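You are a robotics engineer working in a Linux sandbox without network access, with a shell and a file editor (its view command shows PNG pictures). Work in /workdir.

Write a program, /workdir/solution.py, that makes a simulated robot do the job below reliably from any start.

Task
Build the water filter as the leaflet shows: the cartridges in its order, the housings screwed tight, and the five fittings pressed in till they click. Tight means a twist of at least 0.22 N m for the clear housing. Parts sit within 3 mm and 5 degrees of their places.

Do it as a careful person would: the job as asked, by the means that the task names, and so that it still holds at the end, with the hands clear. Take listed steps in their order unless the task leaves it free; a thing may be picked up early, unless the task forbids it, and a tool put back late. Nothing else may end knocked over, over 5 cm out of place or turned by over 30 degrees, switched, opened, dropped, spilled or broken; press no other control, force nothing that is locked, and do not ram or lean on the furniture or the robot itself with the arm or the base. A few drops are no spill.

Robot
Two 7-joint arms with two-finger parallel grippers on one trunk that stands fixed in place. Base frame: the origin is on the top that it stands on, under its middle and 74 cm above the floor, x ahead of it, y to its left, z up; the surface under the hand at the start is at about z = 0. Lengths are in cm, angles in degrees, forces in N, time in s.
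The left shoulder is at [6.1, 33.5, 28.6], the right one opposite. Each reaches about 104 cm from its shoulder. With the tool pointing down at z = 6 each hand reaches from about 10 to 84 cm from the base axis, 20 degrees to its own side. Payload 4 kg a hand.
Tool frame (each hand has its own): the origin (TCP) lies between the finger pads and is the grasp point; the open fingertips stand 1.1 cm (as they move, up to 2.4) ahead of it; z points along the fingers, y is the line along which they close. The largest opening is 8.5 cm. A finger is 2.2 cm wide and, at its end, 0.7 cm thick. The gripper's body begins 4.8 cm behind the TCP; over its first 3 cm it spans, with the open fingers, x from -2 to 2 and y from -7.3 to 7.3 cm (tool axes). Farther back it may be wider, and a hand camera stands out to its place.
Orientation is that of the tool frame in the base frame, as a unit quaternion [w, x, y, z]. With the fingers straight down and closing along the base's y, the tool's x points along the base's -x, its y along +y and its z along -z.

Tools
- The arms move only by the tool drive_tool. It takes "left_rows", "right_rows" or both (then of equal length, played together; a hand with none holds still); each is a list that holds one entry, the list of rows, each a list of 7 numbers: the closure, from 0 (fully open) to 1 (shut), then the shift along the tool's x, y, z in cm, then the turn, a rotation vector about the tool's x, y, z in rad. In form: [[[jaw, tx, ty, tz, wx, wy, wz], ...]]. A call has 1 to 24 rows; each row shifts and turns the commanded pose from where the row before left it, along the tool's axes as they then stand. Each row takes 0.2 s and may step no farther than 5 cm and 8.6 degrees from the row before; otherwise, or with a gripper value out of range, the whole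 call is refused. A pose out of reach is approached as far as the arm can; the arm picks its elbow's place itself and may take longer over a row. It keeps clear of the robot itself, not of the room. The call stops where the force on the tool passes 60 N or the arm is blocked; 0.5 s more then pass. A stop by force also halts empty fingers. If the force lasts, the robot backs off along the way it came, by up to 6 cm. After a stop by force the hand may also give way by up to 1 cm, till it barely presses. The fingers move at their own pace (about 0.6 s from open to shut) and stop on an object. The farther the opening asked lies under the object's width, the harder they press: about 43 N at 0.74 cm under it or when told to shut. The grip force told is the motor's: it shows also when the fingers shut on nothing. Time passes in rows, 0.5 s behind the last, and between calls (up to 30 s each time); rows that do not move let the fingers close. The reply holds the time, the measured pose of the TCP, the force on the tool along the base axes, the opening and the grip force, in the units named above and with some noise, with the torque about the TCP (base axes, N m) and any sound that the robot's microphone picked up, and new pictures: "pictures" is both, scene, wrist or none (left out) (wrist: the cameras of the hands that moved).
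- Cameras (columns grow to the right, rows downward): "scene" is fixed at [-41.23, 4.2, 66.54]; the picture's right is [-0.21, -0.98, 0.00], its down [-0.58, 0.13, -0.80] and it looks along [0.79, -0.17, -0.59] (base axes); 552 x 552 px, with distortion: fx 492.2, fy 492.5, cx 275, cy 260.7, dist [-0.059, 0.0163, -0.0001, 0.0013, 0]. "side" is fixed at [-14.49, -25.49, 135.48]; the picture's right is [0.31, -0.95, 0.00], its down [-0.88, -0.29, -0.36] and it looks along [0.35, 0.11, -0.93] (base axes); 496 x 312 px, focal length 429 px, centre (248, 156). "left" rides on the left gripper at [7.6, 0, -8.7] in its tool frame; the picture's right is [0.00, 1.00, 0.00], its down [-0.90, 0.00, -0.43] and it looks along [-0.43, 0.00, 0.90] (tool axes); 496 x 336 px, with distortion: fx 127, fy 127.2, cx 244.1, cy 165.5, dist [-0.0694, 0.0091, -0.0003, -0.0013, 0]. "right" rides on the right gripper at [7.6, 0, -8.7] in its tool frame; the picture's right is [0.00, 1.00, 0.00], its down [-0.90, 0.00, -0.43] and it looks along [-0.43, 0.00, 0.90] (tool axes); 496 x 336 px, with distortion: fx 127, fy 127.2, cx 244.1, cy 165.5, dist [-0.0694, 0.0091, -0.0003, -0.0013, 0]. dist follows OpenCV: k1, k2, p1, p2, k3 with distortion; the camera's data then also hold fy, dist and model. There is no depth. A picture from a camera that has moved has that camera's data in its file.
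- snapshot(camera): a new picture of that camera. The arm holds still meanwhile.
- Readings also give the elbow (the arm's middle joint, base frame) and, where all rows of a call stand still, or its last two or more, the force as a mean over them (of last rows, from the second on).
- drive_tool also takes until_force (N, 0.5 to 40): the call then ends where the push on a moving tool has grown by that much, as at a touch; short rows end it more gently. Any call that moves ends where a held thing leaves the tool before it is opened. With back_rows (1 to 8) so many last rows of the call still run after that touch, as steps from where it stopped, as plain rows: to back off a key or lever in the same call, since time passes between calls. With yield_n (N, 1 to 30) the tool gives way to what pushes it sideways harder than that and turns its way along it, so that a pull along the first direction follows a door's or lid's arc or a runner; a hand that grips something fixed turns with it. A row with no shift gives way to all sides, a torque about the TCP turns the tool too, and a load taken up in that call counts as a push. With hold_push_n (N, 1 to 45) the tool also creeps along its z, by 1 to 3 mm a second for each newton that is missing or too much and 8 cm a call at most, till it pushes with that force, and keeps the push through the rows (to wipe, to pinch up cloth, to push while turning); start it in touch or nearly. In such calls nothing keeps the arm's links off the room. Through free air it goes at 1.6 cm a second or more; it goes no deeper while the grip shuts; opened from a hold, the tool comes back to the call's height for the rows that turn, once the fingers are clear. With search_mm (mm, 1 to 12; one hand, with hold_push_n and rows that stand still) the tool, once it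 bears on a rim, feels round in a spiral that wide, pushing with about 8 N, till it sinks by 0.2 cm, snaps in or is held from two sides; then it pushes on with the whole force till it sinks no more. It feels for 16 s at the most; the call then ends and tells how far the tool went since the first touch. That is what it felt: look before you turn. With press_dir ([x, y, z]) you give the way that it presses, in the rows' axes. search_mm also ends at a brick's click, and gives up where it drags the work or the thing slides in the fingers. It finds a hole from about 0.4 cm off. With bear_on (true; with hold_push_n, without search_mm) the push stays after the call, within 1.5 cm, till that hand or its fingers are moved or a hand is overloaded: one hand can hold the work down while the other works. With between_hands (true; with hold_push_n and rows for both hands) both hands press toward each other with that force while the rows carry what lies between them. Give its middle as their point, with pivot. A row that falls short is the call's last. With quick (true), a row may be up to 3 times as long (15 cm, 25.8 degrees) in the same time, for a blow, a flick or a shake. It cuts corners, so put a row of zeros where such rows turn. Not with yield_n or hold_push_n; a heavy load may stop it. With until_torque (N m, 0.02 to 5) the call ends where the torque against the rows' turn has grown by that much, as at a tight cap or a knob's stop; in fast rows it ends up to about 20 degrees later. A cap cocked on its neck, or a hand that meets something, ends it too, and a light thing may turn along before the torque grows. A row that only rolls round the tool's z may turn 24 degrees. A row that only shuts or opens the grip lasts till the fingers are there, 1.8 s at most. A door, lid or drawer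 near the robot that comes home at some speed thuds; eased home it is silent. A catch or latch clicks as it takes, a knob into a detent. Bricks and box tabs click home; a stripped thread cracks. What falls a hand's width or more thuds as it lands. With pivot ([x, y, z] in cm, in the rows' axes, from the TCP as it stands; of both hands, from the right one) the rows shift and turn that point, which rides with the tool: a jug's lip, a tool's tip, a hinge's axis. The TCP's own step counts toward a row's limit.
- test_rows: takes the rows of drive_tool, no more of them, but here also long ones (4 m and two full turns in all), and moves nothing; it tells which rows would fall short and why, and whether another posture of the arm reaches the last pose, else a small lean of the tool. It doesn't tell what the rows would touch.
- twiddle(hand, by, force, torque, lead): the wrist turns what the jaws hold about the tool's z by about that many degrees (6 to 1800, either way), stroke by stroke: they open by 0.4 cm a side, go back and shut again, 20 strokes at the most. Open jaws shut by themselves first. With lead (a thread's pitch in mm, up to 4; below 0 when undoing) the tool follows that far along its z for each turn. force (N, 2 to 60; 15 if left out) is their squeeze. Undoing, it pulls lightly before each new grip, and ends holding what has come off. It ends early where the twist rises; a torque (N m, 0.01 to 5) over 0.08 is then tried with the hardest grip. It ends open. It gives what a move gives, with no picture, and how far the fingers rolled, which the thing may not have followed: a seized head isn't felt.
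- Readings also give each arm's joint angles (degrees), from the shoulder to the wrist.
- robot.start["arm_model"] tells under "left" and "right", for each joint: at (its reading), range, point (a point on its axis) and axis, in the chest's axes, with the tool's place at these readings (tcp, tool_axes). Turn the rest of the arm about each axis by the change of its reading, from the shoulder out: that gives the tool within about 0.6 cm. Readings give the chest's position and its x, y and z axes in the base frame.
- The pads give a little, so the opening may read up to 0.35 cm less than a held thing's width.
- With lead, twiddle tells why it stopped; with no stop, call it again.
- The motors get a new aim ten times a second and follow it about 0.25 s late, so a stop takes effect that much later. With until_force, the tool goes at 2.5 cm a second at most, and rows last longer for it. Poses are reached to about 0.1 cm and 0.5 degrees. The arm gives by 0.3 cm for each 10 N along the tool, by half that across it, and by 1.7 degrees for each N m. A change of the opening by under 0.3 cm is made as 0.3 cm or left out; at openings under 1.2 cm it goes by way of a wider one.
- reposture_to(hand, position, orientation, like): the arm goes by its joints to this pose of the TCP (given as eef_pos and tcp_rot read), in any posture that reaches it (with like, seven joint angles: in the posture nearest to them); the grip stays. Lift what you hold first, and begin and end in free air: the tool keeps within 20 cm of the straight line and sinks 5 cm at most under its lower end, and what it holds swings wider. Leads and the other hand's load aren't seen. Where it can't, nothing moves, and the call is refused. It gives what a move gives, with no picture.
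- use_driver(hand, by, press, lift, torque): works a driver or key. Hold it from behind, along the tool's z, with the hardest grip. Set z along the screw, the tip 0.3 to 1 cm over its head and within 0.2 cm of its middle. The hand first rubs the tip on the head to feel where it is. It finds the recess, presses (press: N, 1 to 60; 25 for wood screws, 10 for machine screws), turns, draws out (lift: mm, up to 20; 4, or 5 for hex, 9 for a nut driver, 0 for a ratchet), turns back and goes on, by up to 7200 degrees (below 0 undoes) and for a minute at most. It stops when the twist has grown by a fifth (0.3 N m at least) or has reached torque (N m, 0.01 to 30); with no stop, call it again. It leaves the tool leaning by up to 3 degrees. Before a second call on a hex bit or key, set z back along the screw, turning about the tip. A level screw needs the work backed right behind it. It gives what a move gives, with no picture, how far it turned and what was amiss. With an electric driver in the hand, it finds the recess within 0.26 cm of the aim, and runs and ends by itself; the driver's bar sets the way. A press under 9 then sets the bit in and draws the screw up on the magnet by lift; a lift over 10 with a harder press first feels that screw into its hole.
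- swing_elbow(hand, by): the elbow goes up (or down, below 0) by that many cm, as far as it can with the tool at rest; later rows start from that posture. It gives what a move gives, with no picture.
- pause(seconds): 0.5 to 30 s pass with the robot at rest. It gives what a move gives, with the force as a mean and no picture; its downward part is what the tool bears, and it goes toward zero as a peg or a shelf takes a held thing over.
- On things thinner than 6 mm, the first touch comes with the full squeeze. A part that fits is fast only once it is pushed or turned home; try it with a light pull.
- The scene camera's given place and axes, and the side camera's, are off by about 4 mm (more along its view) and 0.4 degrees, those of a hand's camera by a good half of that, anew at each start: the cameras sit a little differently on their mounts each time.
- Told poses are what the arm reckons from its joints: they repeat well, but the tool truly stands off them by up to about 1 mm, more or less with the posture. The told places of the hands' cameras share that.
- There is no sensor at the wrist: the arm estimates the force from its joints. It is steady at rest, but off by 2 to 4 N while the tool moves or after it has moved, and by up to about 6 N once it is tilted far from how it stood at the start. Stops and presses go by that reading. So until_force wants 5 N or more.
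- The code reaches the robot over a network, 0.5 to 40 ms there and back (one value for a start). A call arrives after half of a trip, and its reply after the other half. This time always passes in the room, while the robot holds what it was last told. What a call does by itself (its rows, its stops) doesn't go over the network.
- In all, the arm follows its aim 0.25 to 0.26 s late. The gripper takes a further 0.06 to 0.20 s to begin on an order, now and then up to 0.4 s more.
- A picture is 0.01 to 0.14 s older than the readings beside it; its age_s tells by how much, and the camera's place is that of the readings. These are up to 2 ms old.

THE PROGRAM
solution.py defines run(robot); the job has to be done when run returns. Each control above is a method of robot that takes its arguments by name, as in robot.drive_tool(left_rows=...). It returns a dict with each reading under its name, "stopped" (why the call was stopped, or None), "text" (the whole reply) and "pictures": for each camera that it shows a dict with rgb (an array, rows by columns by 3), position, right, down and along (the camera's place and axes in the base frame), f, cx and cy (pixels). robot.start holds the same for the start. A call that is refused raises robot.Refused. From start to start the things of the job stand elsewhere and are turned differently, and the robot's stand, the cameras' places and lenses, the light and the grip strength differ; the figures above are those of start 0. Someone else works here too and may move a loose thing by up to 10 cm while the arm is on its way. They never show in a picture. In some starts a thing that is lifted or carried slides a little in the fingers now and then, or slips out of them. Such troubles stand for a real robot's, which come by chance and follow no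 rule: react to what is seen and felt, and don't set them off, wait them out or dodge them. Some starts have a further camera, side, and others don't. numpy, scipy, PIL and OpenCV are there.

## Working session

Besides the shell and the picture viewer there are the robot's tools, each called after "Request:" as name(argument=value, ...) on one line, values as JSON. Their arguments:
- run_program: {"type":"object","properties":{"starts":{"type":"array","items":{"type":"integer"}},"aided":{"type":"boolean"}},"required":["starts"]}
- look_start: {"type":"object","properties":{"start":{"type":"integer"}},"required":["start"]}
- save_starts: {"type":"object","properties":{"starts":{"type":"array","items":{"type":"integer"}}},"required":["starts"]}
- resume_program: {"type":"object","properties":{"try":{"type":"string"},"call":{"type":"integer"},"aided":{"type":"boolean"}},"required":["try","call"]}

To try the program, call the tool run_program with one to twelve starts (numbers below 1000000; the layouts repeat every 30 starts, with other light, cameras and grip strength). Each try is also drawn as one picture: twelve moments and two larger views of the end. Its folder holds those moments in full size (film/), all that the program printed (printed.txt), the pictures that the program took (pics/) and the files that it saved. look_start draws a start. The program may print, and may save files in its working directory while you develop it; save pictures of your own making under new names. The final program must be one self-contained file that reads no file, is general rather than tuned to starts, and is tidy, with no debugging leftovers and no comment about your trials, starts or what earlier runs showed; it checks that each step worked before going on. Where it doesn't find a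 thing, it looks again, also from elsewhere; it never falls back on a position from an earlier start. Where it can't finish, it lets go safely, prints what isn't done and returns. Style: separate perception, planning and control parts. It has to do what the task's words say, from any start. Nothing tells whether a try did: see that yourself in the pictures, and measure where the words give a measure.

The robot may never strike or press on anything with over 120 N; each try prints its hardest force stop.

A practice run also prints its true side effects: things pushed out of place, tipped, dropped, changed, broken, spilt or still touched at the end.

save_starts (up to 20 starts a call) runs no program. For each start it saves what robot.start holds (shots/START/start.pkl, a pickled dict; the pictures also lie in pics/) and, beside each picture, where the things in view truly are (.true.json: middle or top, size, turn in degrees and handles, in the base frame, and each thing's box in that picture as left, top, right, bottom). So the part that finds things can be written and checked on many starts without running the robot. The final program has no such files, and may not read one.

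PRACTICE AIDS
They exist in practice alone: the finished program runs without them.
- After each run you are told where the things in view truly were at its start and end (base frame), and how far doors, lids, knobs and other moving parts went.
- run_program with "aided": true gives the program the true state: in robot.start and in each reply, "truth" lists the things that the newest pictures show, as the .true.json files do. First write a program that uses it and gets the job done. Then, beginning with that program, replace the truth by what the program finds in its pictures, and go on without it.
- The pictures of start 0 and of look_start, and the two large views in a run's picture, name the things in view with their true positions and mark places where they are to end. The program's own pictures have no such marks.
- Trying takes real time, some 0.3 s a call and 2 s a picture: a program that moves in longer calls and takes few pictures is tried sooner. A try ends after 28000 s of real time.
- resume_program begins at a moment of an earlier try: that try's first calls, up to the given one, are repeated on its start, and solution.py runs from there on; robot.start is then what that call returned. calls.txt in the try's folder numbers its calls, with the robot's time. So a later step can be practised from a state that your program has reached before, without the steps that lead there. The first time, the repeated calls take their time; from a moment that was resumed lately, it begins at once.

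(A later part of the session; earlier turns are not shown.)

```bash
cd /workdir; cat dev/src/c_robot.py dev/src/d_perception.py
```

```text
# The hand, in the tool's frame. Bodies are sets of balls: rows of x, y, z, radius.
FULL_OPENING, PAD_LENGTH, PAD_HALF_WIDTH = 8.5, 3.75, 1.1
CAMERA_AT = np.array([7.6, 0.0, -8.7])


def tip_reach(opening):
    """How far the fingertips stand ahead of the TCP."""
    return np.sqrt(5.7 ** 2 - (3.7 - (FULL_OPENING - opening) / 2) ** 2) - 3.24


def balls(xs, ys, zs, radius):
    points = np.stack(grid(xs, ys, zs), -1)
    return np.c_[points, np.full(len(points), radius)]


def strut(a, b, count, xs, radius):
    return np.concatenate([balls(xs, [y], [z], radius) for y, z in np.linspace(a, b, count)])


def finger_balls(opening):
    face, tip = opening / 2, tip_reach(opening)
    knee, heel = (face + 0.77, tip - 4.45), (face + 2.57, tip - 5.1)
    crank = (1 - opening / FULL_OPENING) * 0.8 - 0.12
    knuckle = (3.06 + 3.17 * np.cos(crank), -8.35 + 3.17 * np.sin(crank))
    one = np.concatenate([
        balls([-0.75, 0, 0.75], [face + 0.36], tip - np.array([0.36, 1.1, 1.85]), 0.36),
        balls([-1.1, 1.1], [face, face + 0.7], [tip], 0.0),
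        balls([-0.65, 0.65], [face + 0.68], tip - np.array([2.5, 3.4]), 0.68),
        strut(knee, heel, 3, [-1.25, 0, 1.25], 0.72),
        strut(heel, knuckle, 5, [-1.25, 0, 1.25], 0.72)[3:],
        strut((1.32, -7.75), knee, 6, [-1.25, 1.25], 0.7)[4:-2]])
    return np.concatenate([one, one * [1, -1, 1, 1]])


PALM = np.concatenate([
    balls([0], [-1, 1], [-6.7], 1.95), balls([0], [-2.6, 0, 2.6], [-8.3], 2.1),
    balls([-1.9, 1.9], [-1.2, 1.2], [-10.7], 1.9), balls([0], [0], [-12.2, -14.5], 4.0),
    balls([-4.4], [-1.3, 1.3], [-9.5, -11.0], 1.5), balls([6.6], [-3.0, 0, 3.0], [-15.6], 2.4)])
CAMERA_BODY = np.array([[8.4, 0, -10.1, 2.1], [5.5, 0, -11.8, 1.2]])


def hand_balls(opening):
    return np.concatenate([finger_balls(opening), PALM, CAMERA_BODY])


def moved(t, body):
    points = apply(t, body[:, :3])
    return np.concatenate([points, np.broadcast_to(body[:, 3:], points.shape[:-1] + (1,))], -1)


MAST = np.concatenate([
    balls([-1.5, 1.5], [-1.5, 1.5], [2.5], 4.2), balls([-8, -4, 0, 3, 5.2], [-1, 1], [8.0], 2.6),
    np.c_[np.linspace((0, 0, 11), (-8, 0, 95), 22), np.full(22, 2.8)]])


class Arm:
    """Kinematics of one arm. All methods take stacks of joint vectors or poses."""

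    LINKS = ((1, 0.0, 6.0), (2, 0.2, 5.2), (2, 0.38, 4.9), (2, 0.56, 4.9), (2, 0.76, 5.0), (3, 0.0, 6.6),
             (4, 0.28, 4.9), (4, 0.5, 4.4), (4, 0.73, 4.3), (5, 0.0, 5.6), (6, 0.2, 4.2), (6, 0.34, 4.0),
             (6, 0.46, 4.0))

    def __init__(self, model, chest):
        self.limits = np.radians(model["range"])
        self.points, self.axes = np.array(model["point"]) + chest, unit(np.array(model["axis"]))
        self.tool = pose(np.array(model["tcp"]) + chest,
                         Rotation.from_matrix(np.array(model["tool_axes"]).T).as_matrix())
        for i in range(6, -1, -1):
            back = about(self.axes[i], -np.radians(model["at"][i]))
            self.points[i:] = (self.points[i:] - self.points[i]) @ back.T + self.points[i]
            self.axes[i:] = self.axes[i:] @ back.T
            self.tool = turned(self.tool, back, self.points[i])
        self.shoulder = self.points[1]
        self.upper, self.fore, self.hand = np.diff(np.r_[self.points[1::2, 2], self.tool[2, 3]])
        self.column = balls(self.points[:1, 0], self.points[:1, 1], [2, 7, 12, 17, 22], 5.2)
        self.radii = np.array([link[2] for link in self.LINKS])

    def _chain(self, q):
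        rotation, shift = np.eye(3), np.zeros(3)
        points, axes = [], []
        for i in range(7):
            points.append(np.broadcast_to(rotation @ self.points[i] + shift, q.shape[:-1] + (3,)))
            rotation = rotation @ about(self.axes[i], q[..., i])
            shift = points[-1] - rotation @ self.points[i]
            axes.append(rotation @ self.axes[i])
        return np.stack(points, -2), np.stack(axes, -2), pose(shift, rotation) @ self.tool

    def forward(self, q):
        return self._chain(q)[2]

    def link_balls(self, q):
        points, _, tool = self._chain(q)
        stops = [points[..., 1, :], points[..., 3, :], points[..., 5, :], tool[..., :3, 3]]
        centres = np.stack([stops[(j - 1) // 2] * (1 - f) + stops[(j + 1) // 2] * f for j, f, _ in self.LINKS], -2)
        return np.concatenate([centres, np.broadcast_to(self.radii[:, None], centres.shape[:-1] + (1,))], -1)

    def body(self, q, opening):
        return np.concatenate([self.link_balls(q), moved(self.forward(q), hand_balls(opening))], -2)

    def follow(self, q, target, rounds=2):
        """The joints that reach the target with the least motion, as the robot picks them, and the miss."""
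        for _ in range(rounds):
            points, axes, tool = self._chain(q)
            e = target[..., :3, :3] @ np.swapaxes(tool[..., :3, :3], -1, -2)
            error = np.concatenate([(target - tool)[..., :3, 3] / 30,
                                    (e[..., [2, 0, 1], [1, 2, 0]] - e[..., [1, 2, 0], [2, 0, 1]]) / 2], -1)
            jt = np.concatenate([np.cross(axes, tool[..., None, :3, 3] - points) / 30, axes], -1)
            gram = np.swapaxes(jt, -1, -2) @ jt + 1e-3 * np.eye(6)
            q = q + (jt @ np.linalg.solve(gram, error[..., None]))[..., 0]
        return q, norm(error) * 30

    def wrist(self, tool):
        return tool[..., :3, 3] - self.hand * tool[..., :3, 2]

    def _elbow_axes(self, wrist):
        line = unit(wrist - self.shoulder)
        up = unit(EZ - line * line[..., 2:])
        return line, up, np.cross(up, line)

    def swivel(self, q):
        """How far the elbow is swung from its highest place about the line from shoulder to wrist."""
        points = self._chain(q)[0]
        _, up, side = self._elbow_axes(points[..., 5, :])
        elbow = points[..., 3, :] - self.shoulder
        return np.arctan2(dot(elbow, side), dot(elbow, up))

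    def solve(self, tool, swivel, back_shoulder=False, back_wrist=False):
        """Joints for a tool pose and a swivel, good to a degree or two."""
        def angles(m, flip):
            a = np.stack([np.arctan2(m[..., 1, 2], m[..., 0, 2]), np.arccos(np.clip(m[..., 2, 2], -1, 1)),
                          np.arctan2(m[..., 2, 1], -m[..., 2, 0])], -1)
            return a * [1, -1, 1] + [np.pi, 0, np.pi] if flip else a

        wrist = self.wrist(tool)
        line, up, side = self._elbow_axes(wrist)
        bend = np.arccos(np.clip((norm(wrist - self.shoulder) ** 2 - self.upper ** 2 - self.fore ** 2)
                                 / (2 * self.upper * self.fore), -1, 1))
        out = np.cos(swivel)[..., None] * up + np.sin(swivel)[..., None] * side
        rise = np.arctan2(self.fore * np.sin(bend), self.upper + self.fore * np.cos(bend))[..., None]
        z, y = np.cos(rise) * line + np.sin(rise) * out, np.cross(out, line)
        upper = np.stack([np.cross(y, z), y, z], -1)
        rest = np.swapaxes(upper @ about(EY, bend), -1, -2) @ tool[..., :3, :3] @ self.tool[:3, :3].T
        q = np.concatenate([angles(upper, back_shoulder), np.broadcast_to(bend, z.shape[:-1])[..., None],
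                            angles(rest, back_wrist)], -1)
        return wrap(q * np.sign(self.axes.sum(1)))

    def spare(self, q):
        """The least angle left to a joint's limit; the stretched elbow counts as a limit too."""
        room = np.minimum(q - self.limits[:, 0], self.limits[:, 1] - q)
        return np.minimum(room.min(-1), q[..., 3] - 14 * DEG)
# ======================================================================================
# Perception
# ======================================================================================

def ramp(x, low, high):
    return np.clip((x - low) / (high - low), 0, 1)


def sample(image, pixels):
    flat = np.clip(pixels, -9, 9999).reshape(1, -1, 2).astype(np.float32)
    if not flat.size:
        return np.zeros(pixels.shape[:-1] + image.shape[2:], np.float32)
    chunks = [cv2.remap(image, flat[:, i:i + 30000], None, cv2.INTER_LINEAR, borderMode=cv2.BORDER_REPLICATE)[0]
              for i in range(0, flat.shape[1], 30000)]
    return np.concatenate(chunks).reshape(pixels.shape[:-1] + image.shape[2:])


class View:
    """A picture with its camera, its colours measured against the bench and the robot masked out."""

    def __init__(self, picture, blockers, bench, camera=None):
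        self.camera = camera
        axes = np.array([picture["right"], picture["down"], picture["along"]]).T
        self.told = self.frame = pose(picture["position"], Rotation.from_matrix(axes).as_matrix())
        self.focal = np.array([picture["f"], picture.get("fy", picture["f"])])
        self.centre = np.array([picture["cx"], picture["cy"]])
        self.dist = np.array(picture.get("dist", np.zeros(5)), float)
        rgb = picture["rgb"].astype(np.float32)
        self.size = np.array(rgb.shape[1::-1])
        self.depth = self._depth_of(blockers)
        grey = sample(rgb, self.project(bench)[self.sees(bench)])
        self.colour = rgb / np.maximum(np.median(grey if len(grey) > 30 else rgb.reshape(-1, 3), 0), 20)
        self.features = {}

    @property
    def eye(self):
        return self.frame[:3, 3]

    def project(self, points):
        local = (points - self.eye) @ self.frame[:3, :3]
        z = np.maximum(local[..., 2], 0.25 * norm(local[..., :2]) + 1e-6)
        x, y = local[..., 0] / z, local[..., 1] / z
        k1, k2, p1, p2, k3 = self.dist
        r2 = x * x + y * y
        held = np.minimum(r2, 1.6 * dot(self.size / self.focal, self.size / self.focal) / 4)
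        gain = 1 + held * (k1 + held * (k2 + held * k3))
        return np.stack([x * gain + 2 * p1 * x * y + p2 * (r2 + 2 * x * x),
                         y * gain + p1 * (r2 + 2 * y * y) + 2 * p2 * x * y], -1) * self.focal + self.centre

    def rays(self, pixels):
        flat = cv2.undistortPointsIter(((pixels - self.centre) / self.focal).reshape(-1, 1, 2), np.eye(3),
                                       self.dist, None, None, (cv2.TERM_CRITERIA_COUNT, 15, 0))[:, 0]
        return unit(np.c_[flat, np.ones(len(flat))]) @ self.frame[:3, :3].T

    def _depth_of(self, blockers):
        width, height = (self.size + 2) // 3
        rows, columns = grid(np.arange(height) * 3.0 + 1, np.arange(width) * 3.0 + 1)
        rays = self.rays(np.c_[columns, rows]).astype(np.float32)
        depth = np.full(len(rays), 999, np.float32)
        for *centre, radius in blockers:
            line = np.array(centre) - self.eye
            if norm(line) > radius + 0.3:
                hit = rays @ unit(line).astype(np.float32) > np.sqrt(1 - (radius / norm(line)) ** 2)
                depth[hit] = np.minimum(depth[hit], norm(line))
        return cv2.erode(depth.reshape(height, width), np.ones((3, 3), np.uint8))

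    def sees(self, points, pixels=None):
        pixels = self.project(points) if pixels is None else pixels
        inside = ((pixels > 2) & (pixels < self.size - 3)).all(-1)
        cell = (np.clip(pixels, 0, self.size - 1) / 3).astype(int)
        return inside & (norm(points - self.eye) < self.depth[cell[..., 1], cell[..., 0]])

    def scale(self, points):
        """Pixels to the cm at these points."""
        return self.focal[0] / np.maximum(norm(points - self.eye), 1)

    def feature(self, name):
        """A map of how much each pixel looks like one thing: 0 to 1, or -1 to 1 for light against dark."""
        if name not in self.features:
            self.features[name] = self._feature(name).astype(np.float32)
        return self.features[name]

    def _feature(self, name):
        r, g, b = np.moveaxis(self.colour, -1, 0)
        light = (r + g + b) / 3
        soft = light + 0.25
        if name == "red":
            return ramp(np.minimum(r - 2 * g + b, r - b) / soft, 0.12, 0.5)
        if name == "green":
            return ramp((g - np.maximum(r, b)) / soft, 0.05, 0.25)
        if name == "blue":
            return ramp(np.minimum(b - r, 3 * (b - g)) / soft, 0.18, 0.45)
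        if name == "warm":
            return ramp((r - b) / soft, 0.25, 0.5) * (1 - self.feature("red"))
        plain = 1 - ramp(np.ptp(self.colour, axis=-1) / soft, 0.22, 0.45)
        if name == "white":
            return ramp(light, 1.15, 1.45) * plain
        if name == "black":
            return ramp(light, 0.72, 0.48) * plain
        if name == "dial":
            return self.feature("white") - self.feature("black")
        around = cv2.medianBlur(np.clip(light * 100, 0, 255).astype(np.uint8), 25) / np.float32(100)
        contrast = (light - around) / (around + 0.1) * plain
        if name == "relief":
            return np.clip(contrast / np.where(contrast > 0, 0.25, 0.5), -1, 1)
        return ramp(np.maximum(contrast, -0.5 * contrast), 0.12, 0.4)


def measure_edges(shape, at, view, reach):
    """For each edge point of the shape: its place, pixels per cm of motion, the offset found and its strength."""
    spacing = np.clip(2.5 / view.scale(at[:3, 3]), 0.25, 0.9)
    points, normals, behind, ahead = shape.edges(apply(inverse(at), view.eye), spacing)
    points, normals = apply(at, points), normals @ at[:3, :3].T
    seen = view.sees(points)
    points, normals, behind, ahead = points[seen], normals[seen], behind[seen], ahead[seen]
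    pixels = view.project(points)
    along = unit(view.project(points + 0.01 * np.cross(normals, unit(points - view.eye))) - pixels)
    across = along[:, ::-1] * [1, -1]
    rate = dot(view.project(points + 0.01 * normals) - pixels, across) / 0.01
    across *= np.sign(rate)[:, None]
    steps = np.arange(-reach - 1.25, reach + 1.3, 0.5)
    line = pixels[:, None] + steps[:, None] * across[:, None]
    profile = sum(sample(view.colour, line + side * along[:, None]) for side in (-0.7, 0, 0.7)) / 3
    change = profile[:, 3:] - profile[:, :-3]
    steps = steps[:-3] + 0.75
    hue = HUE[ahead] - HUE[behind]
    level = BRIGHTNESS[ahead] - BRIGHTNESS[behind]
    sign = np.where((level > 0).all(1), 1, 0) - np.where((level < 0).all(1), 1, 0)
    light = np.where(sign[:, None] == 0, np.abs(change.mean(-1)), sign[:, None] * change.mean(-1))
    response = np.maximum(np.where(norm(hue)[:, None] > 0.2, dot(change, unit(hue)[:, None]), light), 0)
    left, middle, right = response[:, :-2], response[:, 1:-1], response[:, 2:]
    merit = np.sqrt(middle) * np.exp(-(steps[1:-1] / reach) ** 2) * ((middle >= left) & (middle >= right))
    best = np.arange(len(points)), merit.argmax(1)
    left, middle, right = left[best], middle[best], right[best]
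    offset = steps[1:-1][best[1]] + np.clip(0.25 * (right - left) / (2 * middle - left - right + 1e-6), -0.3, 0.3)
    strength = ramp(middle, 0.02, 0.12) * (merit[best] > 0) * np.where((norm(hue) > 0.2) | (sign != 0), 1, 0.6)
    return points, normals * np.abs(rate)[:, None], offset, strength


def motion_rows(points, gradients, frame):
    """How each edge point's offset grows with a shift along and a turn about the frame's axes."""
    axes = frame[:3, :3]
    return np.c_[gradients @ axes, np.cross(points - frame[:3, 3], gradients) @ axes]


def nudge(frame, step):
    return frame @ pose(step[:3], from_rotvec(step[3:])) @ inverse(frame)


def robust_step(rows, offsets, weights, slack, spent, reach):
    """Least squares with outliers weighed down; slack is how far each unknown is expected to go."""
    prior = np.diag(1 / np.square(slack))
    step = np.zeros(rows.shape[1])
    for width in (reach, 0.6 * reach, 0.35 * reach, 0.25 * reach):
        w = weights / (1 + ((offsets - rows @ step) / width) ** 2) ** 2
        step = np.linalg.solve(rows.T @ (rows * w[:, None]) + prior, rows.T @ (w * offsets) - prior @ spent)
    return step


def fit(shape, at, views, slack, axes=np.eye(3), pivot=None, reaches=(4, 3, 2, 1.5)):
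    """Moves a shape until its edges lie on those of the pictures. Gives the pose and the share of edges met."""
    frame = pose(apply(at, shape.hull.mean(0)) if pivot is None else pivot, axes)
    spent, support = np.zeros(6), 0.0
    for reach in reaches:
        points, gradients, offsets, strengths = (
            np.concatenate(x) for x in zip(*(measure_edges(shape, at, view, reach) for view in views)))
        if len(points) < 8:
            return at, 0.0
        rows = motion_rows(points, gradients, frame)
        step = robust_step(rows, offsets, strengths, np.maximum(slack, 1e-4), spent, reach)
        motion = nudge(frame, step)
        at, frame, spent = motion @ at, pose(apply(motion, frame[:3, 3]), axes), spent + step
        support = float(np.mean(strengths * np.exp(-((offsets - rows @ step) / 0.8) ** 2)))
    return at, support


def calibrate(shape, at, views, mounts):
    """Finds the manifold's pose and how each hand camera sits on its mount, from views all round it."""
    names = list(mounts)
    slack = np.r_[[5, 5, 0.03, 1e-4, 1e-4, 1], np.tile([0.25, 0.25, 0.5] + [0.005] * 3, len(names))]
    spent = np.zeros(len(slack))
    for reach in (4, 3, 2, 1.5, 1.5):
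        blocks = []
        for view in views:
            view.frame = view.told @ mounts[view.camera]
            points, gradients, offsets, strengths = measure_edges(shape, at, view, reach)
            rows = np.zeros((len(points), len(slack)))
            first = 6 + 6 * names.index(view.camera)
            rows[:, :6] = motion_rows(points, gradients, at)
            rows[:, first:first + 6] = -motion_rows(points, gradients, view.frame)
            blocks.append((rows, offsets, 0.3 * strengths))
        step = robust_step(*(np.concatenate(x) for x in zip(*blocks)), slack, spent, reach)
        spent += step
        at = nudge(at, step[:6]) @ at
        for name, part in zip(names, step[6:].reshape(-1, 6)):
            mounts[name] = mounts[name] @ nudge(np.eye(4), part)
    for view in views:
        view.frame = view.told @ mounts[view.camera]
    return at


class Plan:
    """The pictures laid flat over a patch of the bench, height by height."""

    def __init__(self, views, low, high, cell):
        self.views, self.low, self.cell = views, np.array(low, float), cell
        xs, ys = (np.arange(a, b, cell) for a, b in zip(low, high))
        self.points = np.stack(np.meshgrid(xs, ys, [0.0], indexing="ij"), -1)[:, :, 0].astype(np.float32)
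        self.maps, self.layers = {}, {}

    def _maps(self, z):
        if z not in self.maps:
            points = self.points + np.float32(z * EZ)
            self.maps[z] = []
            for view in self.views:
                pixels = view.project(points)
                line = points - view.eye
                weight = view.sees(points, pixels) * (view.scale(points) * line[..., 2] / norm(line)) ** 2
                self.maps[z].append((cv2.convertMaps(np.clip(pixels, -9, 9999).astype(np.float32), None,
                                                     cv2.CV_16SC2), weight.astype(np.float16)))
        return self.maps[z]

    def coverage(self, z=0.0):
        return sum(weight.astype(np.float32) for _, weight in self._maps(z))

    def layer(self, feature, z):
        if (feature, z) not in self.layers:
            total = sum(cv2.remap(view.feature(feature), *maps, cv2.INTER_LINEAR) * weight
                        for view, (maps, weight) in zip(self.views, self._maps(z)))
            self.layers[feature, z] = total / (self.coverage(z) + 0.3)
        return self.layers[feature, z]

    def match(self, template, angle=0.0):
        """The score of a template (feature, height, points, weights)... turned by an angle, at each cell."""
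        score = np.zeros(self.points.shape[:2], np.float32)
        for feature, z, points, weights in template:
            cells = np.rint(points @ about(EZ, angle)[:2, :2].T / self.cell).astype(int)
            half = np.abs(cells).max()
            kernel = np.zeros((2 * half + 1,) * 2, np.float32)
            np.add.at(kernel, tuple((cells + half).T), weights)
            score += cv2.filter2D(self.layer(feature, z), -1, kernel, borderType=cv2.BORDER_CONSTANT)
        return score

    def best(self, template, angles):
        scores = np.full(self.points.shape[:2], -9, np.float32)
        chosen = np.zeros_like(scores)
        for angle in angles:
            score = self.match(template, angle)
            chosen[score > scores] = angle
            scores = np.maximum(score, scores)
        return scores, chosen

    def peaks(self, scores, count, apart, least):
        scores, found = scores.copy(), []
        while len(found) < count and scores.max() > least:
            cell = np.unravel_index(scores.argmax(), scores.shape)
            found.append(cell)
            scores[norm(self.points - self.points[cell]) < apart] = -9
        return found


def patch(feature, z, points, weight):
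    points = np.asarray(points, float).reshape(-1, 2)
    return feature, z, points, np.full(len(points), weight / len(points))


def box_points(low, high, step):
    return np.stack(grid(*(np.arange(a + step / 2, b, step) for a, b in zip(low[:2], high[:2]))), -1)


def frame_points(low, high, width, step):
    points = box_points(low[:2] - width, high[:2] + width, step)
    return points[((points < low[:2]) | (points > high[:2])).any(1)]


def manifold_shape(sockets=True, ports=tuple(PORTS)):
    drums = [drum(PLATE_TOP, PORT_TOP, 1.0, PORT_LOOKS[name], at=PORTS[name], bore=0.52, inside="black")
             for name in ports if name != "tap"]
    if "tap" in ports:
        drums.append(drum(PLATE_TOP, PORT_TOP, 1.0, "none", at=PORTS["tap"], bore=0.52, inside="black"))
    for at in SOCKETS if sockets else ():
        drums += [drum(PLATE_TOP, SOCKET_TOP, 2.4, "none", at=at, bore=2.11, inside="soot"),
                  drum(PLATE_TOP, PLATE_TOP + 0.01, 2.11, "soot", at=at),
                  drum(PLATE_TOP, PIN_TOP, 0.36, "soot", "white", at=at)]
    return Shape(drums)


def find_manifold(views):
    """The white plate with its coloured ports. Gives its pose and a score of up to about 1."""
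    plan = Plan(views, (-15, -75), (85, 75), 0.8)
    spot = box_points((-0.8, -0.8), (0.8, 0.8), 0.8)
    template = [patch("white", PLATE_TOP, box_points(PLATE_LOW, PLATE_HIGH, 0.8), 0.8),
                patch("white", PLATE_TOP, frame_points(PLATE_LOW, PLATE_HIGH, 3, 0.8), -0.8)]
    template += [patch(PORT_LOOKS[name], 3.0, spot + PORTS[name], 0.2) for name in ("plug", "knob", "connector")]
    scores, angles = plan.best(template, np.arange(0, 360, 3) * DEG)
    cell = np.unravel_index(scores.argmax(), scores.shape)
    at = pose(plan.points[cell], about(EZ, angles[cell]))
    at, _ = fit(manifold_shape(), at, views, [2, 2, 0, 0, 0, 0.05], reaches=(4, 3, 2))
    return at, float(scores[cell])
```

```bash
cd /workdir; cat dev/tv.py dev/build.py dev/pf.py dev/mech.py dev/xl.py
```

```text
import pickle,numpy as np,cv2,time,json,glob
import sol
from sol import *
np.set_printoptions(precision=2,suppress=True,linewidth=200)
def load(s): return pickle.load(open(f'/workdir/shots/{s}/start.pkl','rb'))
D0=load(0)
ARMS={h:Arm(D0['arm_model'][h],np.array(D0['chest position'])) for h in HANDS}
BENCH0=np.c_[box_points((0,-50),(56,50),2.),np.zeros(28*50)]
def toolpose(d,h):
    q=d[h+'_tcp_rot']; return pose(d[h+'_eef_pos'],Rotation.from_quat([*q[1:],q[0]]).as_matrix())
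def blockers(d,cam):
    out=[MAST]
    for h in HANDS:
        q=np.radians(d[h+'_joint angles']); w=min(8.5,d[h+'_gripper_width'])
        hb=hand_balls(w) if h!=cam else np.concatenate([finger_balls(w),PALM])
        out+=[ARMS[h].column,ARMS[h].link_balls(q),moved(toolpose(d,h),hb)]
    return np.concatenate(out)
def startviews(s):
    d=load(s); return {c:View(p,blockers(d,c),BENCH0,c) for c,p in d['pictures'].items()}
def capview(n,cam):
    d=pickle.load(open(f'/workdir/cap/{n}.pkl','rb')); return View(d,blockers(d,cam),BENCH0,cam)
def show(v,k=1,gain=120):
    return np.ascontiguousarray(cv2.resize(np.clip(v.colour*gain,0,255).astype(np.uint8),None,fx=k,fy=k,interpolation=cv2.INTER_CUBIC))
def masked(v,k=1):
    im=show(v,k); m=cv2.resize((v.depth<900).astype(np.uint8),None,fx=3*k,fy=3*k,interpolation=cv2.INTER_NEAREST)[:im.shape[0],:im.shape[1]]>0
    im[m]=im[m]*0.6+np.array([0,90,0]); return im
def draw(im,v,shape,at,k=1,col=(255,255,0),o=(0,0)):
    p=apply(at,shape.edges(apply(inverse(at),v.eye),0.25)[0])
    for q in (v.project(p[v.sees(p)])-o+.5)*k-.5: cv2.circle(im,(int(round(q[0])),int(round(q[1]))),0 if k<4 else 1,col,-1)
    return im
def crop(v,shape,at,size=400,pad=1.3,extra=()):
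    px=v.project(apply(at,shape.hull)); c=(px.max(0)+px.min(0))/2; r=min(np.ptp(px,axis=0).max()/2*pad+3,200); k=size/(2*r); o=c-r
    im=cv2.warpAffine(np.clip(v.colour*120,0,255).astype(np.uint8),np.array([[k,0,(-o[0]+.5)*k-.5],[0,k,(-o[1]+.5)*k-.5]]),(size,size),flags=cv2.INTER_CUBIC)
    for a,col in extra: draw(im,v,shape,a,k,col,o)
    return draw(im,v,shape,at,k,o=o)
def save(n,im): cv2.imwrite(f'/workdir/v/{n}.png',im[:,:,::-1])
def sheet(n,ims,cols):
    H=max(i.shape[0] for i in ims); W=max(i.shape[1] for i in ims)
    ims=[np.pad(i,((0,H-i.shape[0]),(0,W-i.shape[1]),(0,0))) for i in ims]
    ims=ims+[ims[0]*0]*(-len(ims)%cols)
    save(n,np.vstack([np.hstack(ims[i:i+cols]) for i in range(0,len(ims),cols)]))
def label(im,t,y=16): cv2.putText(im,t,(3,y),0,.5,(0,0,0),3); cv2.putText(im,t,(3,y),0,.5,(255,255,0),1); return im
def truth(s):
    th={}
    for f in glob.glob(f'/workdir/shots/{s%30}/pics/*.true.json'):
        for t in json.load(open(f))['things']: th[(t['name'],tuple(t['centre']))]=t
    return list(th.values())
def mounted(n,cam,mount):
    v=capview(n,cam); v.frame=v.told@mount; return v
def around(v,c,r,size=460):
    px=v.project(np.array(c,float)); rr=r*v.scale(np.array(c,float)); k=size/(2*rr); o=px-rr
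    return cv2.warpAffine(np.clip(v.colour*120,0,255).astype(np.uint8),np.array([[k,0,(-o[0]+.5)*k-.5],[0,k,(-o[1]+.5)*k-.5]]),(size,size),flags=cv2.INTER_CUBIC)
import glob,sys
src='\n\n'.join(open(f).read().rstrip()+'\n' for f in sorted(glob.glob('/workdir/dev/src/*.py')))
open('/workdir/dev/sol.py','w').write(src)
if len(sys.argv)>1:
    extra='' if sys.argv[1]=='final' else '\n\n'+open(sys.argv[1]).read()
    open('/workdir/solution.py','w').write(src+extra)
from tv import *
from scipy.spatial import cKDTree
def pfit(make,P,at,views,slack,free,reaches=(5,4,3,3,2,2,1.5,1.5,1.5),ps=.15):
    P=dict(P)
    for it,reach in enumerate(reaches):
        sh=make(**P); R=[];O=[];W=[]; frame=pose(apply(at,sh.hull.mean(0)))
        alts=[make(**{**P,k:P[k]+.01}) for k in free]
        for v in views:
            p,g,o,s=measure_edges(sh,at,v,reach)
            sp=np.clip(2.5/v.scale(at[:3,3]),.25,.9); cols=[]
            for a in alts:
                q=apply(at,a.edges(apply(inverse(at),v.eye),sp)[0]); d,i=cKDTree(q).query(p)
                cols.append(np.where(d<.04,dot(q[i]-p,g)/.01,0))
            R.append(np.c_[motion_rows(p,g,frame),np.array(cols).T.reshape(len(p),-1)]);O.append(o);W.append(s)
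        R,O,W=map(np.concatenate,(R,O,W))
        st=robust_step(R,O,W,np.r_[np.maximum(slack,1e-4),[ps if it>1 else 1e-4]*len(free)],np.zeros(6+len(free)),reach)
        at=nudge(frame,st[:6])@at
        for k,d in zip(free,st[6:]): P[k]+=d
    print({k:round(float(x),2) for k,x in P.items()},'pos',at[:3,3],'axis',at[:3,2],'x',at[:3,0],'res %.2f'%np.median(abs((O-R@st)[W>.5])))
    return make(**P),at
def lying(c,yaw,mid,roll=0): return pose(c,about(EZ,yaw*DEG)@about(EY,np.pi/2)@about(EZ,roll*DEG))@pose([0,0,-mid])
def pick(v,c,r,px,z,size=460):
    c=np.array(c,float); p0=v.project(c); rr=r*v.scale(c); q=p0-rr+np.array(px)*2*rr/size
    d=v.rays(q[None])[0]; return v.eye+d*(z-v.eye[2])/d[2]
import sys
sys.path.insert(0,'/workdir/dev')
from xl import *
MP=np.array([32.81,-13.94,0]); MY=-45.0
def mf(x,y,z=0): return MP+rz(MY)@[x,y,z]
SOCK=[mf(-8.8,0),mf(0,0),mf(8.8,0)]
def Z(z): return np.array([0,0,z])
def tip(w): return np.sqrt(5.7**2-(3.7-(8.5-w)/2)**2)-3.24
def near(r,p,names=None,d=6):
    for t in r.get('truth',{}).get('things',[]) if isinstance(r.get('truth'),dict) else r.get('truth',[]):
        if np.linalg.norm(np.array(t['centre'][:2])-p[:2])<d: print('   T',t['name'],t['centre'],'tilt',t['tilt'],'yaw',t['yaw'],t['foot_top_z'],t['size'])
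class Q(X):
    quiet=True
    def go(s,h,p,R=None,jaw=None,step=4.8,astep=8.3,**k):
        if R is None: R=s.pose(h)[1]
        rows=s.rows(h,p,R,jaw,step,astep)
        while rows:
            r=s.drive(h,rows[:24],**k); rows=rows[24:]
            if r['stopped']: print('STOP',r['stopped'][:70],r[h+'_eef_pos'],r[h+'_force']); break
        return r
    def say(s,h,tag):
        r=s.last; extra=[l for l in r['text'].split('\n') if not l.startswith(('left','right','chest','t:','truth'))]
        print(tag,'t',r['t'],r[h+'_eef_pos'],'F',r[h+'_force'],'M',r[h+'_wrist_torque'],'w',r[h+'_gripper_width'],r[h+'_grip_force'],' | '.join(extra)[:300])
    def jawto(s,h,w):
        s.drive(h,[[jaw_for(w),0,0,0,0,0,0]]); s.say(h,f'jaw {w}')
import sol
from tv import capview,mounted
MOUNT={'right':pickle.load(open('/workdir/dev/mount0r.pkl','rb')),'left':sol.pose([0.04,0.01,-0.48],sol.from_rotvec(np.radians([-0.22,-0.18,-0.17])))}
def look(x,h,name):
    r=x.snap(h,name); return mounted(name,h,MOUNT[h]),r
def refit(x,h,name,at=None):
    v,r=look(x,h,name)
    at=sol.pose(MP,rz(MY)) if at is None else at
    at,s=sol.fit(sol.manifold_shape(),at,[v],[1,1,0,0,0,.03]); print('manifold',np.round(at[:3,3],2),round(np.degrees(sol.heading(at[:3,0])),2),round(s,2)); return at,r
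"""exploration helpers"""
import numpy as np, pickle, cv2, json, os
from scipy.spatial.transform import Rotation as Rot
def quat2R(q): return Rot.from_quat([q[1],q[2],q[3],q[0]]).as_matrix()
def R2quat(R):
    q=Rot.from_matrix(R).as_quat(); return [float(q[3]),float(q[0]),float(q[1]),float(q[2])]
DOWN=np.diag([-1.,1,-1])
def rz(a): return Rot.from_euler('z',a,degrees=True).as_matrix()
def ry(a): return Rot.from_euler('y',a,degrees=True).as_matrix()
def rx(a): return Rot.from_euler('x',a,degrees=True).as_matrix()
def down(yaw,pitch=0): return rz(yaw)@DOWN@ry(pitch)
CAM=np.array([7.6,0,-8.7]); ALONG=np.array([-0.43,0,0.903])
class X:
    def __init__(s,robot):
        s.r=robot; s.last=robot.start; s.jaw={'left':0.,'right':0.}; s.n=0; s.log=[]
    def pose(s,h): return np.array(s.last[h+'_eef_pos']),quat2R(s.last[h+'_tcp_rot'])
    def rows(s,h,p,R,jaw=None,step=4.8,astep=8.3):
        p0,R0=s.pose(h); p=np.array(p,float)
        rv=Rot.from_matrix(R0.T@R).as_rotvec()
        n=int(max(1,np.ceil(np.linalg.norm(p-p0)/step),np.ceil(np.degrees(np.linalg.norm(rv))/astep)))
        out=[];Rc=R0
        for i in range(n):
            out.append([s.jaw[h] if jaw is None else jaw]+list(map(float,Rc.T@(p-p0)/n))+list(map(float,rv/n)))
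            Rc=Rc@Rot.from_rotvec(rv/n).as_matrix()
        return out
    def drive(s,h,rows,**k):
        s.jaw[h]=rows[-1][0]
        s.last=s.r.drive_tool(**{h+'_rows':[rows]},**k); return s.last
    def go(s,h,p,R=None,jaw=None,step=4.8,astep=8.3,**k):
        if R is None: R=s.pose(h)[1]
        rows=s.rows(h,p,R,jaw,step,astep)
        while rows:
            r=s.drive(h,rows[:24],**k); rows=rows[24:]
            if r['stopped']: print('STOP',r['stopped']); break
        p1,R1=s.pose(h)
        print('go',h,np.round(p,2),'err',np.round(p1-p,2),'ang %.2f'%np.degrees(Rot.from_matrix(R1.T@R).magnitude()),'F',r[h+'_force'],'q',r[h+'_joint angles'],'t',r['t'])
        return r
    def snap(s,cam,name):
        r=s.r.snapshot(camera=cam)
        p=dict(r['pictures'][cam]); p['truth']=r.get('truth')
        for k in s.last:
            if k.startswith(('left','right')): p[k]=r.get(k,s.last[k])
        pickle.dump(p,open(f'/workdir/cap/{name}.pkl','wb')); return r
    def look(s,h,target,dist,yaw,pitch,name):
        R=down(yaw,pitch); p=np.array(target,float)-R@(CAM+ALONG*dist)
        s.go(h,p,R); return s.snap(h,name)
def grip(x,h,jaw,n=2):
    r=x.drive(h,[[jaw,0,0,0,0,0,0]]*n); print('grip',h,jaw,r[h+'_gripper_width'],r[h+'_grip_force'],r[h+'_eef_pos'],r['stopped']); return r
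def jaw_for(w): return float(np.clip(1-w/8.5,0,1))
```

View /workdir/start0/pics/000_scene.png

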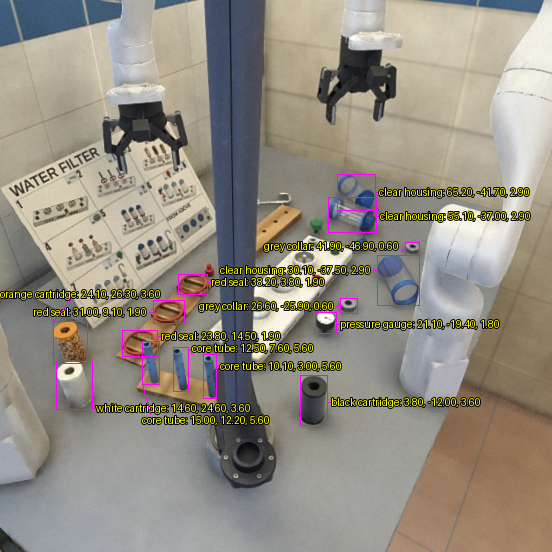

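```bash
cd /workdir; ls cap | tr '\n' ' '; cat dev/t2.py; cat shots/0/pics/*scene*.true.json | head -c 1500; ls v
```

```text
a0.pkl base-14.pkl base-7.pkl base0.pkl base14.pkl base7.pkl blue_above.pkl blue_held.pkl blue_pre.pkl blue_v0.pkl blue_v1.pkl cart0_above.pkl cart0_after.pkl cart0_held.pkl cart1_above.pkl cart1_after.pkl cart1_held.pkl coll0.pkl coll0_above.pkl coll0_after.pkl coll0_held.pkl coll1.pkl coll1_above.pkl coll1_after.pkl coll1_held.pkl collar_above.pkl collar_held.pkl collar_pre.pkl collar_v0.pkl collar_v1.pkl conn0.pkl conn1.pkl conn2.pkl gaug0.pkl gaug1.pkl gaug2.pkl gauge_above.pkl gauge_held.pkl gauge_pre.pkl gauge_v0.pkl gauge_v1.pkl green_above.pkl green_held.pkl green_pre.pkl green_v0.pkl green_v1.pkl hand0.pkl hand180.pkl hand90.pkl hand90c.pkl hand90h.pkl hous0.pkl hous1.pkl hous2.pkl hous3.pkl hous_above.pkl hous_held.pkl hous_top.pkl hous_touch.pkl hous_turn.pkl hous_turned.pkl hous_up.pkl jaw0.pkl jaw1.pkl jaw2.pkl jaw3.pkl jaw4.pkl jaw5.pkl jaw6.pkl jaw7.pkl jaw8.5.pkl knob0.pkl knob1.pkl knob2.pkl knob_above.pkl knob_after.pkl knob_touch.pkl leaf0.pkl leaf1.pkl leaf2.pkl leaf3.pkl leaf4.pkl leaf5.pkl leaf6.pkl leaf7.pkl leaf8.pkl m0.pkl m1.pkl m10.pkl m11.pkl m2.pkl m3.pkl m4.pkl m5.pkl m6.pkl m7.pkl m8.pkl m9.pkl p_blue_-120_0.pkl p_blue_-120_5.pkl p_blue_-50_0.pkl p_blue_-50_5.pkl p_gauge_-130_0.pkl p_gauge_-130_5.pkl p_gauge_-40_0.pkl p_gauge_-40_5.pkl p_green_-90_0.pkl p_green_-90_5.pkl p_green_0_0.pkl p_green_0_5.pkl p_red_-120_0.pkl p_red_-120_5.pkl p_red_-45_0.pkl p_red_-45_5.pkl p_tap_-90_0.pkl p_tap_-90_5.pkl p_tap_0_0.pkl p_tap_0_5.pkl plug0.pkl plug1.pkl plug2.pkl press0_-45.pkl press0_45.pkl press1_-45.pkl press1_45.pkl r0.pkl r1.pkl r2.pkl r3.pkl r4.pkl r5.pkl sc0.pkl seal0_above.pkl seal0_after.pkl seal0_down.pkl seal0_held.pkl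 seal0_pre.pkl seal1_above.pkl seal1_after.pkl seal1_down.pkl seal1_held.pkl seal1_pre.pkl seal2_above.pkl seal2_after.pkl seal2_down.pkl seal2_held.pkl seal2_pre.pkl tap0.pkl tap1.pkl tap2.pkl tube0_above.pkl tube0_after.pkl tube0_down.pkl tube0_held.pkl tube1_above.pkl tube1_after.pkl tube1_down.pkl tube1_held.pkl tube2_above.pkl tube2_after.pkl tube2_down.pkl tube2_held.pkl tw.pkl from tv import *
import sys
names=sys.argv[2:]
ims=[]
for n in names:
    d=pickle.load(open(f'/workdir/cap/{n}.pkl','rb'))
    im=np.ascontiguousarray(cv2.resize(d['rgb'][100:290,144:344],None,fx=2.4,fy=2.4,interpolation=cv2.INTER_CUBIC)); ims.append(label(im,n))
sheet('t2',ims,int(sys.argv[1]))
{"time_s": 0.0, "things": [{"name": "red seal", "centre": [23.8, 14.5, 1.9], "size": [6.0, 6.0, 0.5], "yaw": -37.0, "tilt": 0, "foot_top_z": [1.6, 2.1], "box": [122, 330, 157, 356]}, {"name": "core tube", "centre": [10.1, 3.0, 5.6], "size": [1.4, 1.3, 8.8], "yaw": -28.0, "tilt": 0, "foot_top_z": [1.2, 10.0], "box": [203, 354, 216, 398]}, {"name": "white cartridge", "centre": [14.6, 24.6, 3.6], "size": [3.9, 3.8, 7.2], "yaw": 178.0, "tilt": 0, "foot_top_z": [0.0, 7.2], "box": [56, 361, 92, 409]}, {"name": "grey collar", "centre": [26.6, -25.9, 0.6], "size": [3.1, 3.1, 1.2], "yaw": -165.0, "tilt": 0, "foot_top_z": [0.0, 1.2], "box": [340, 298, 357, 313]}, {"name": "red seal", "centre": [31.0, 9.1, 1.9], "size": [6.0, 6.0, 0.5], "yaw": -37.0, "tilt": 0, "foot_top_z": [1.6, 2.1], "box": [153, 300, 184, 323]}, {"name": "core tube", "centre": [12.5, 7.6, 5.6], "size": [1.4, 1.3, 8.8], "yaw": -28.0, "tilt": 0, "foot_top_z": [1.2, 10.0], "box": [173, 347, 188, 391]}, {"name": "black cartridge", "centre": [3.8, -12.0, 3.6], "size": [3.9, 3.8, 7.2], "yaw": -74.0, "tilt": 0, "foot_top_z": [0.0, 7.2], "box": [300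, 375, 327, 425]}, {"name": "grey collar", "centre": [36.0, -50.5, 0.6], "size": [3.1, 3.1, 1.2], "yaw": 177.0, "tilt": 0, "foot_top_z": [0.0, 1.2]}, {"name": "red seal", "centre": [38.2, 3.8, 1.9], "size": [6.0, 6.0, 0.5], "yaw": -37.0, "tilt": 0, "foot_top_z": [1.6, 2.1], "box": [178, 274, 207, 294]}, {"name": "core tube", "centre": [15.0, 12.2, 5.6], "size": [1.4, 1.3, 8.8], "base.png
cal.png
hand.png
hs.png
leaf.png
leaf0.png
m0.png
m1.png
m2.png
m3.png
m4.png
mask.png
or0.png
or1.png
ortho.png
parts.png
s0_left.png
s0_right.png
s0_scene.png
s0_side.png
s1_left.png
s1_right.png
s1_scene.png
s1_side.png
s2_left.png
s2_right.png
s2_scene.png
s2_side.png
s3_left.png
s3_right.png
s3_scene.png
s3_side.png
t2.png
tap.png
```

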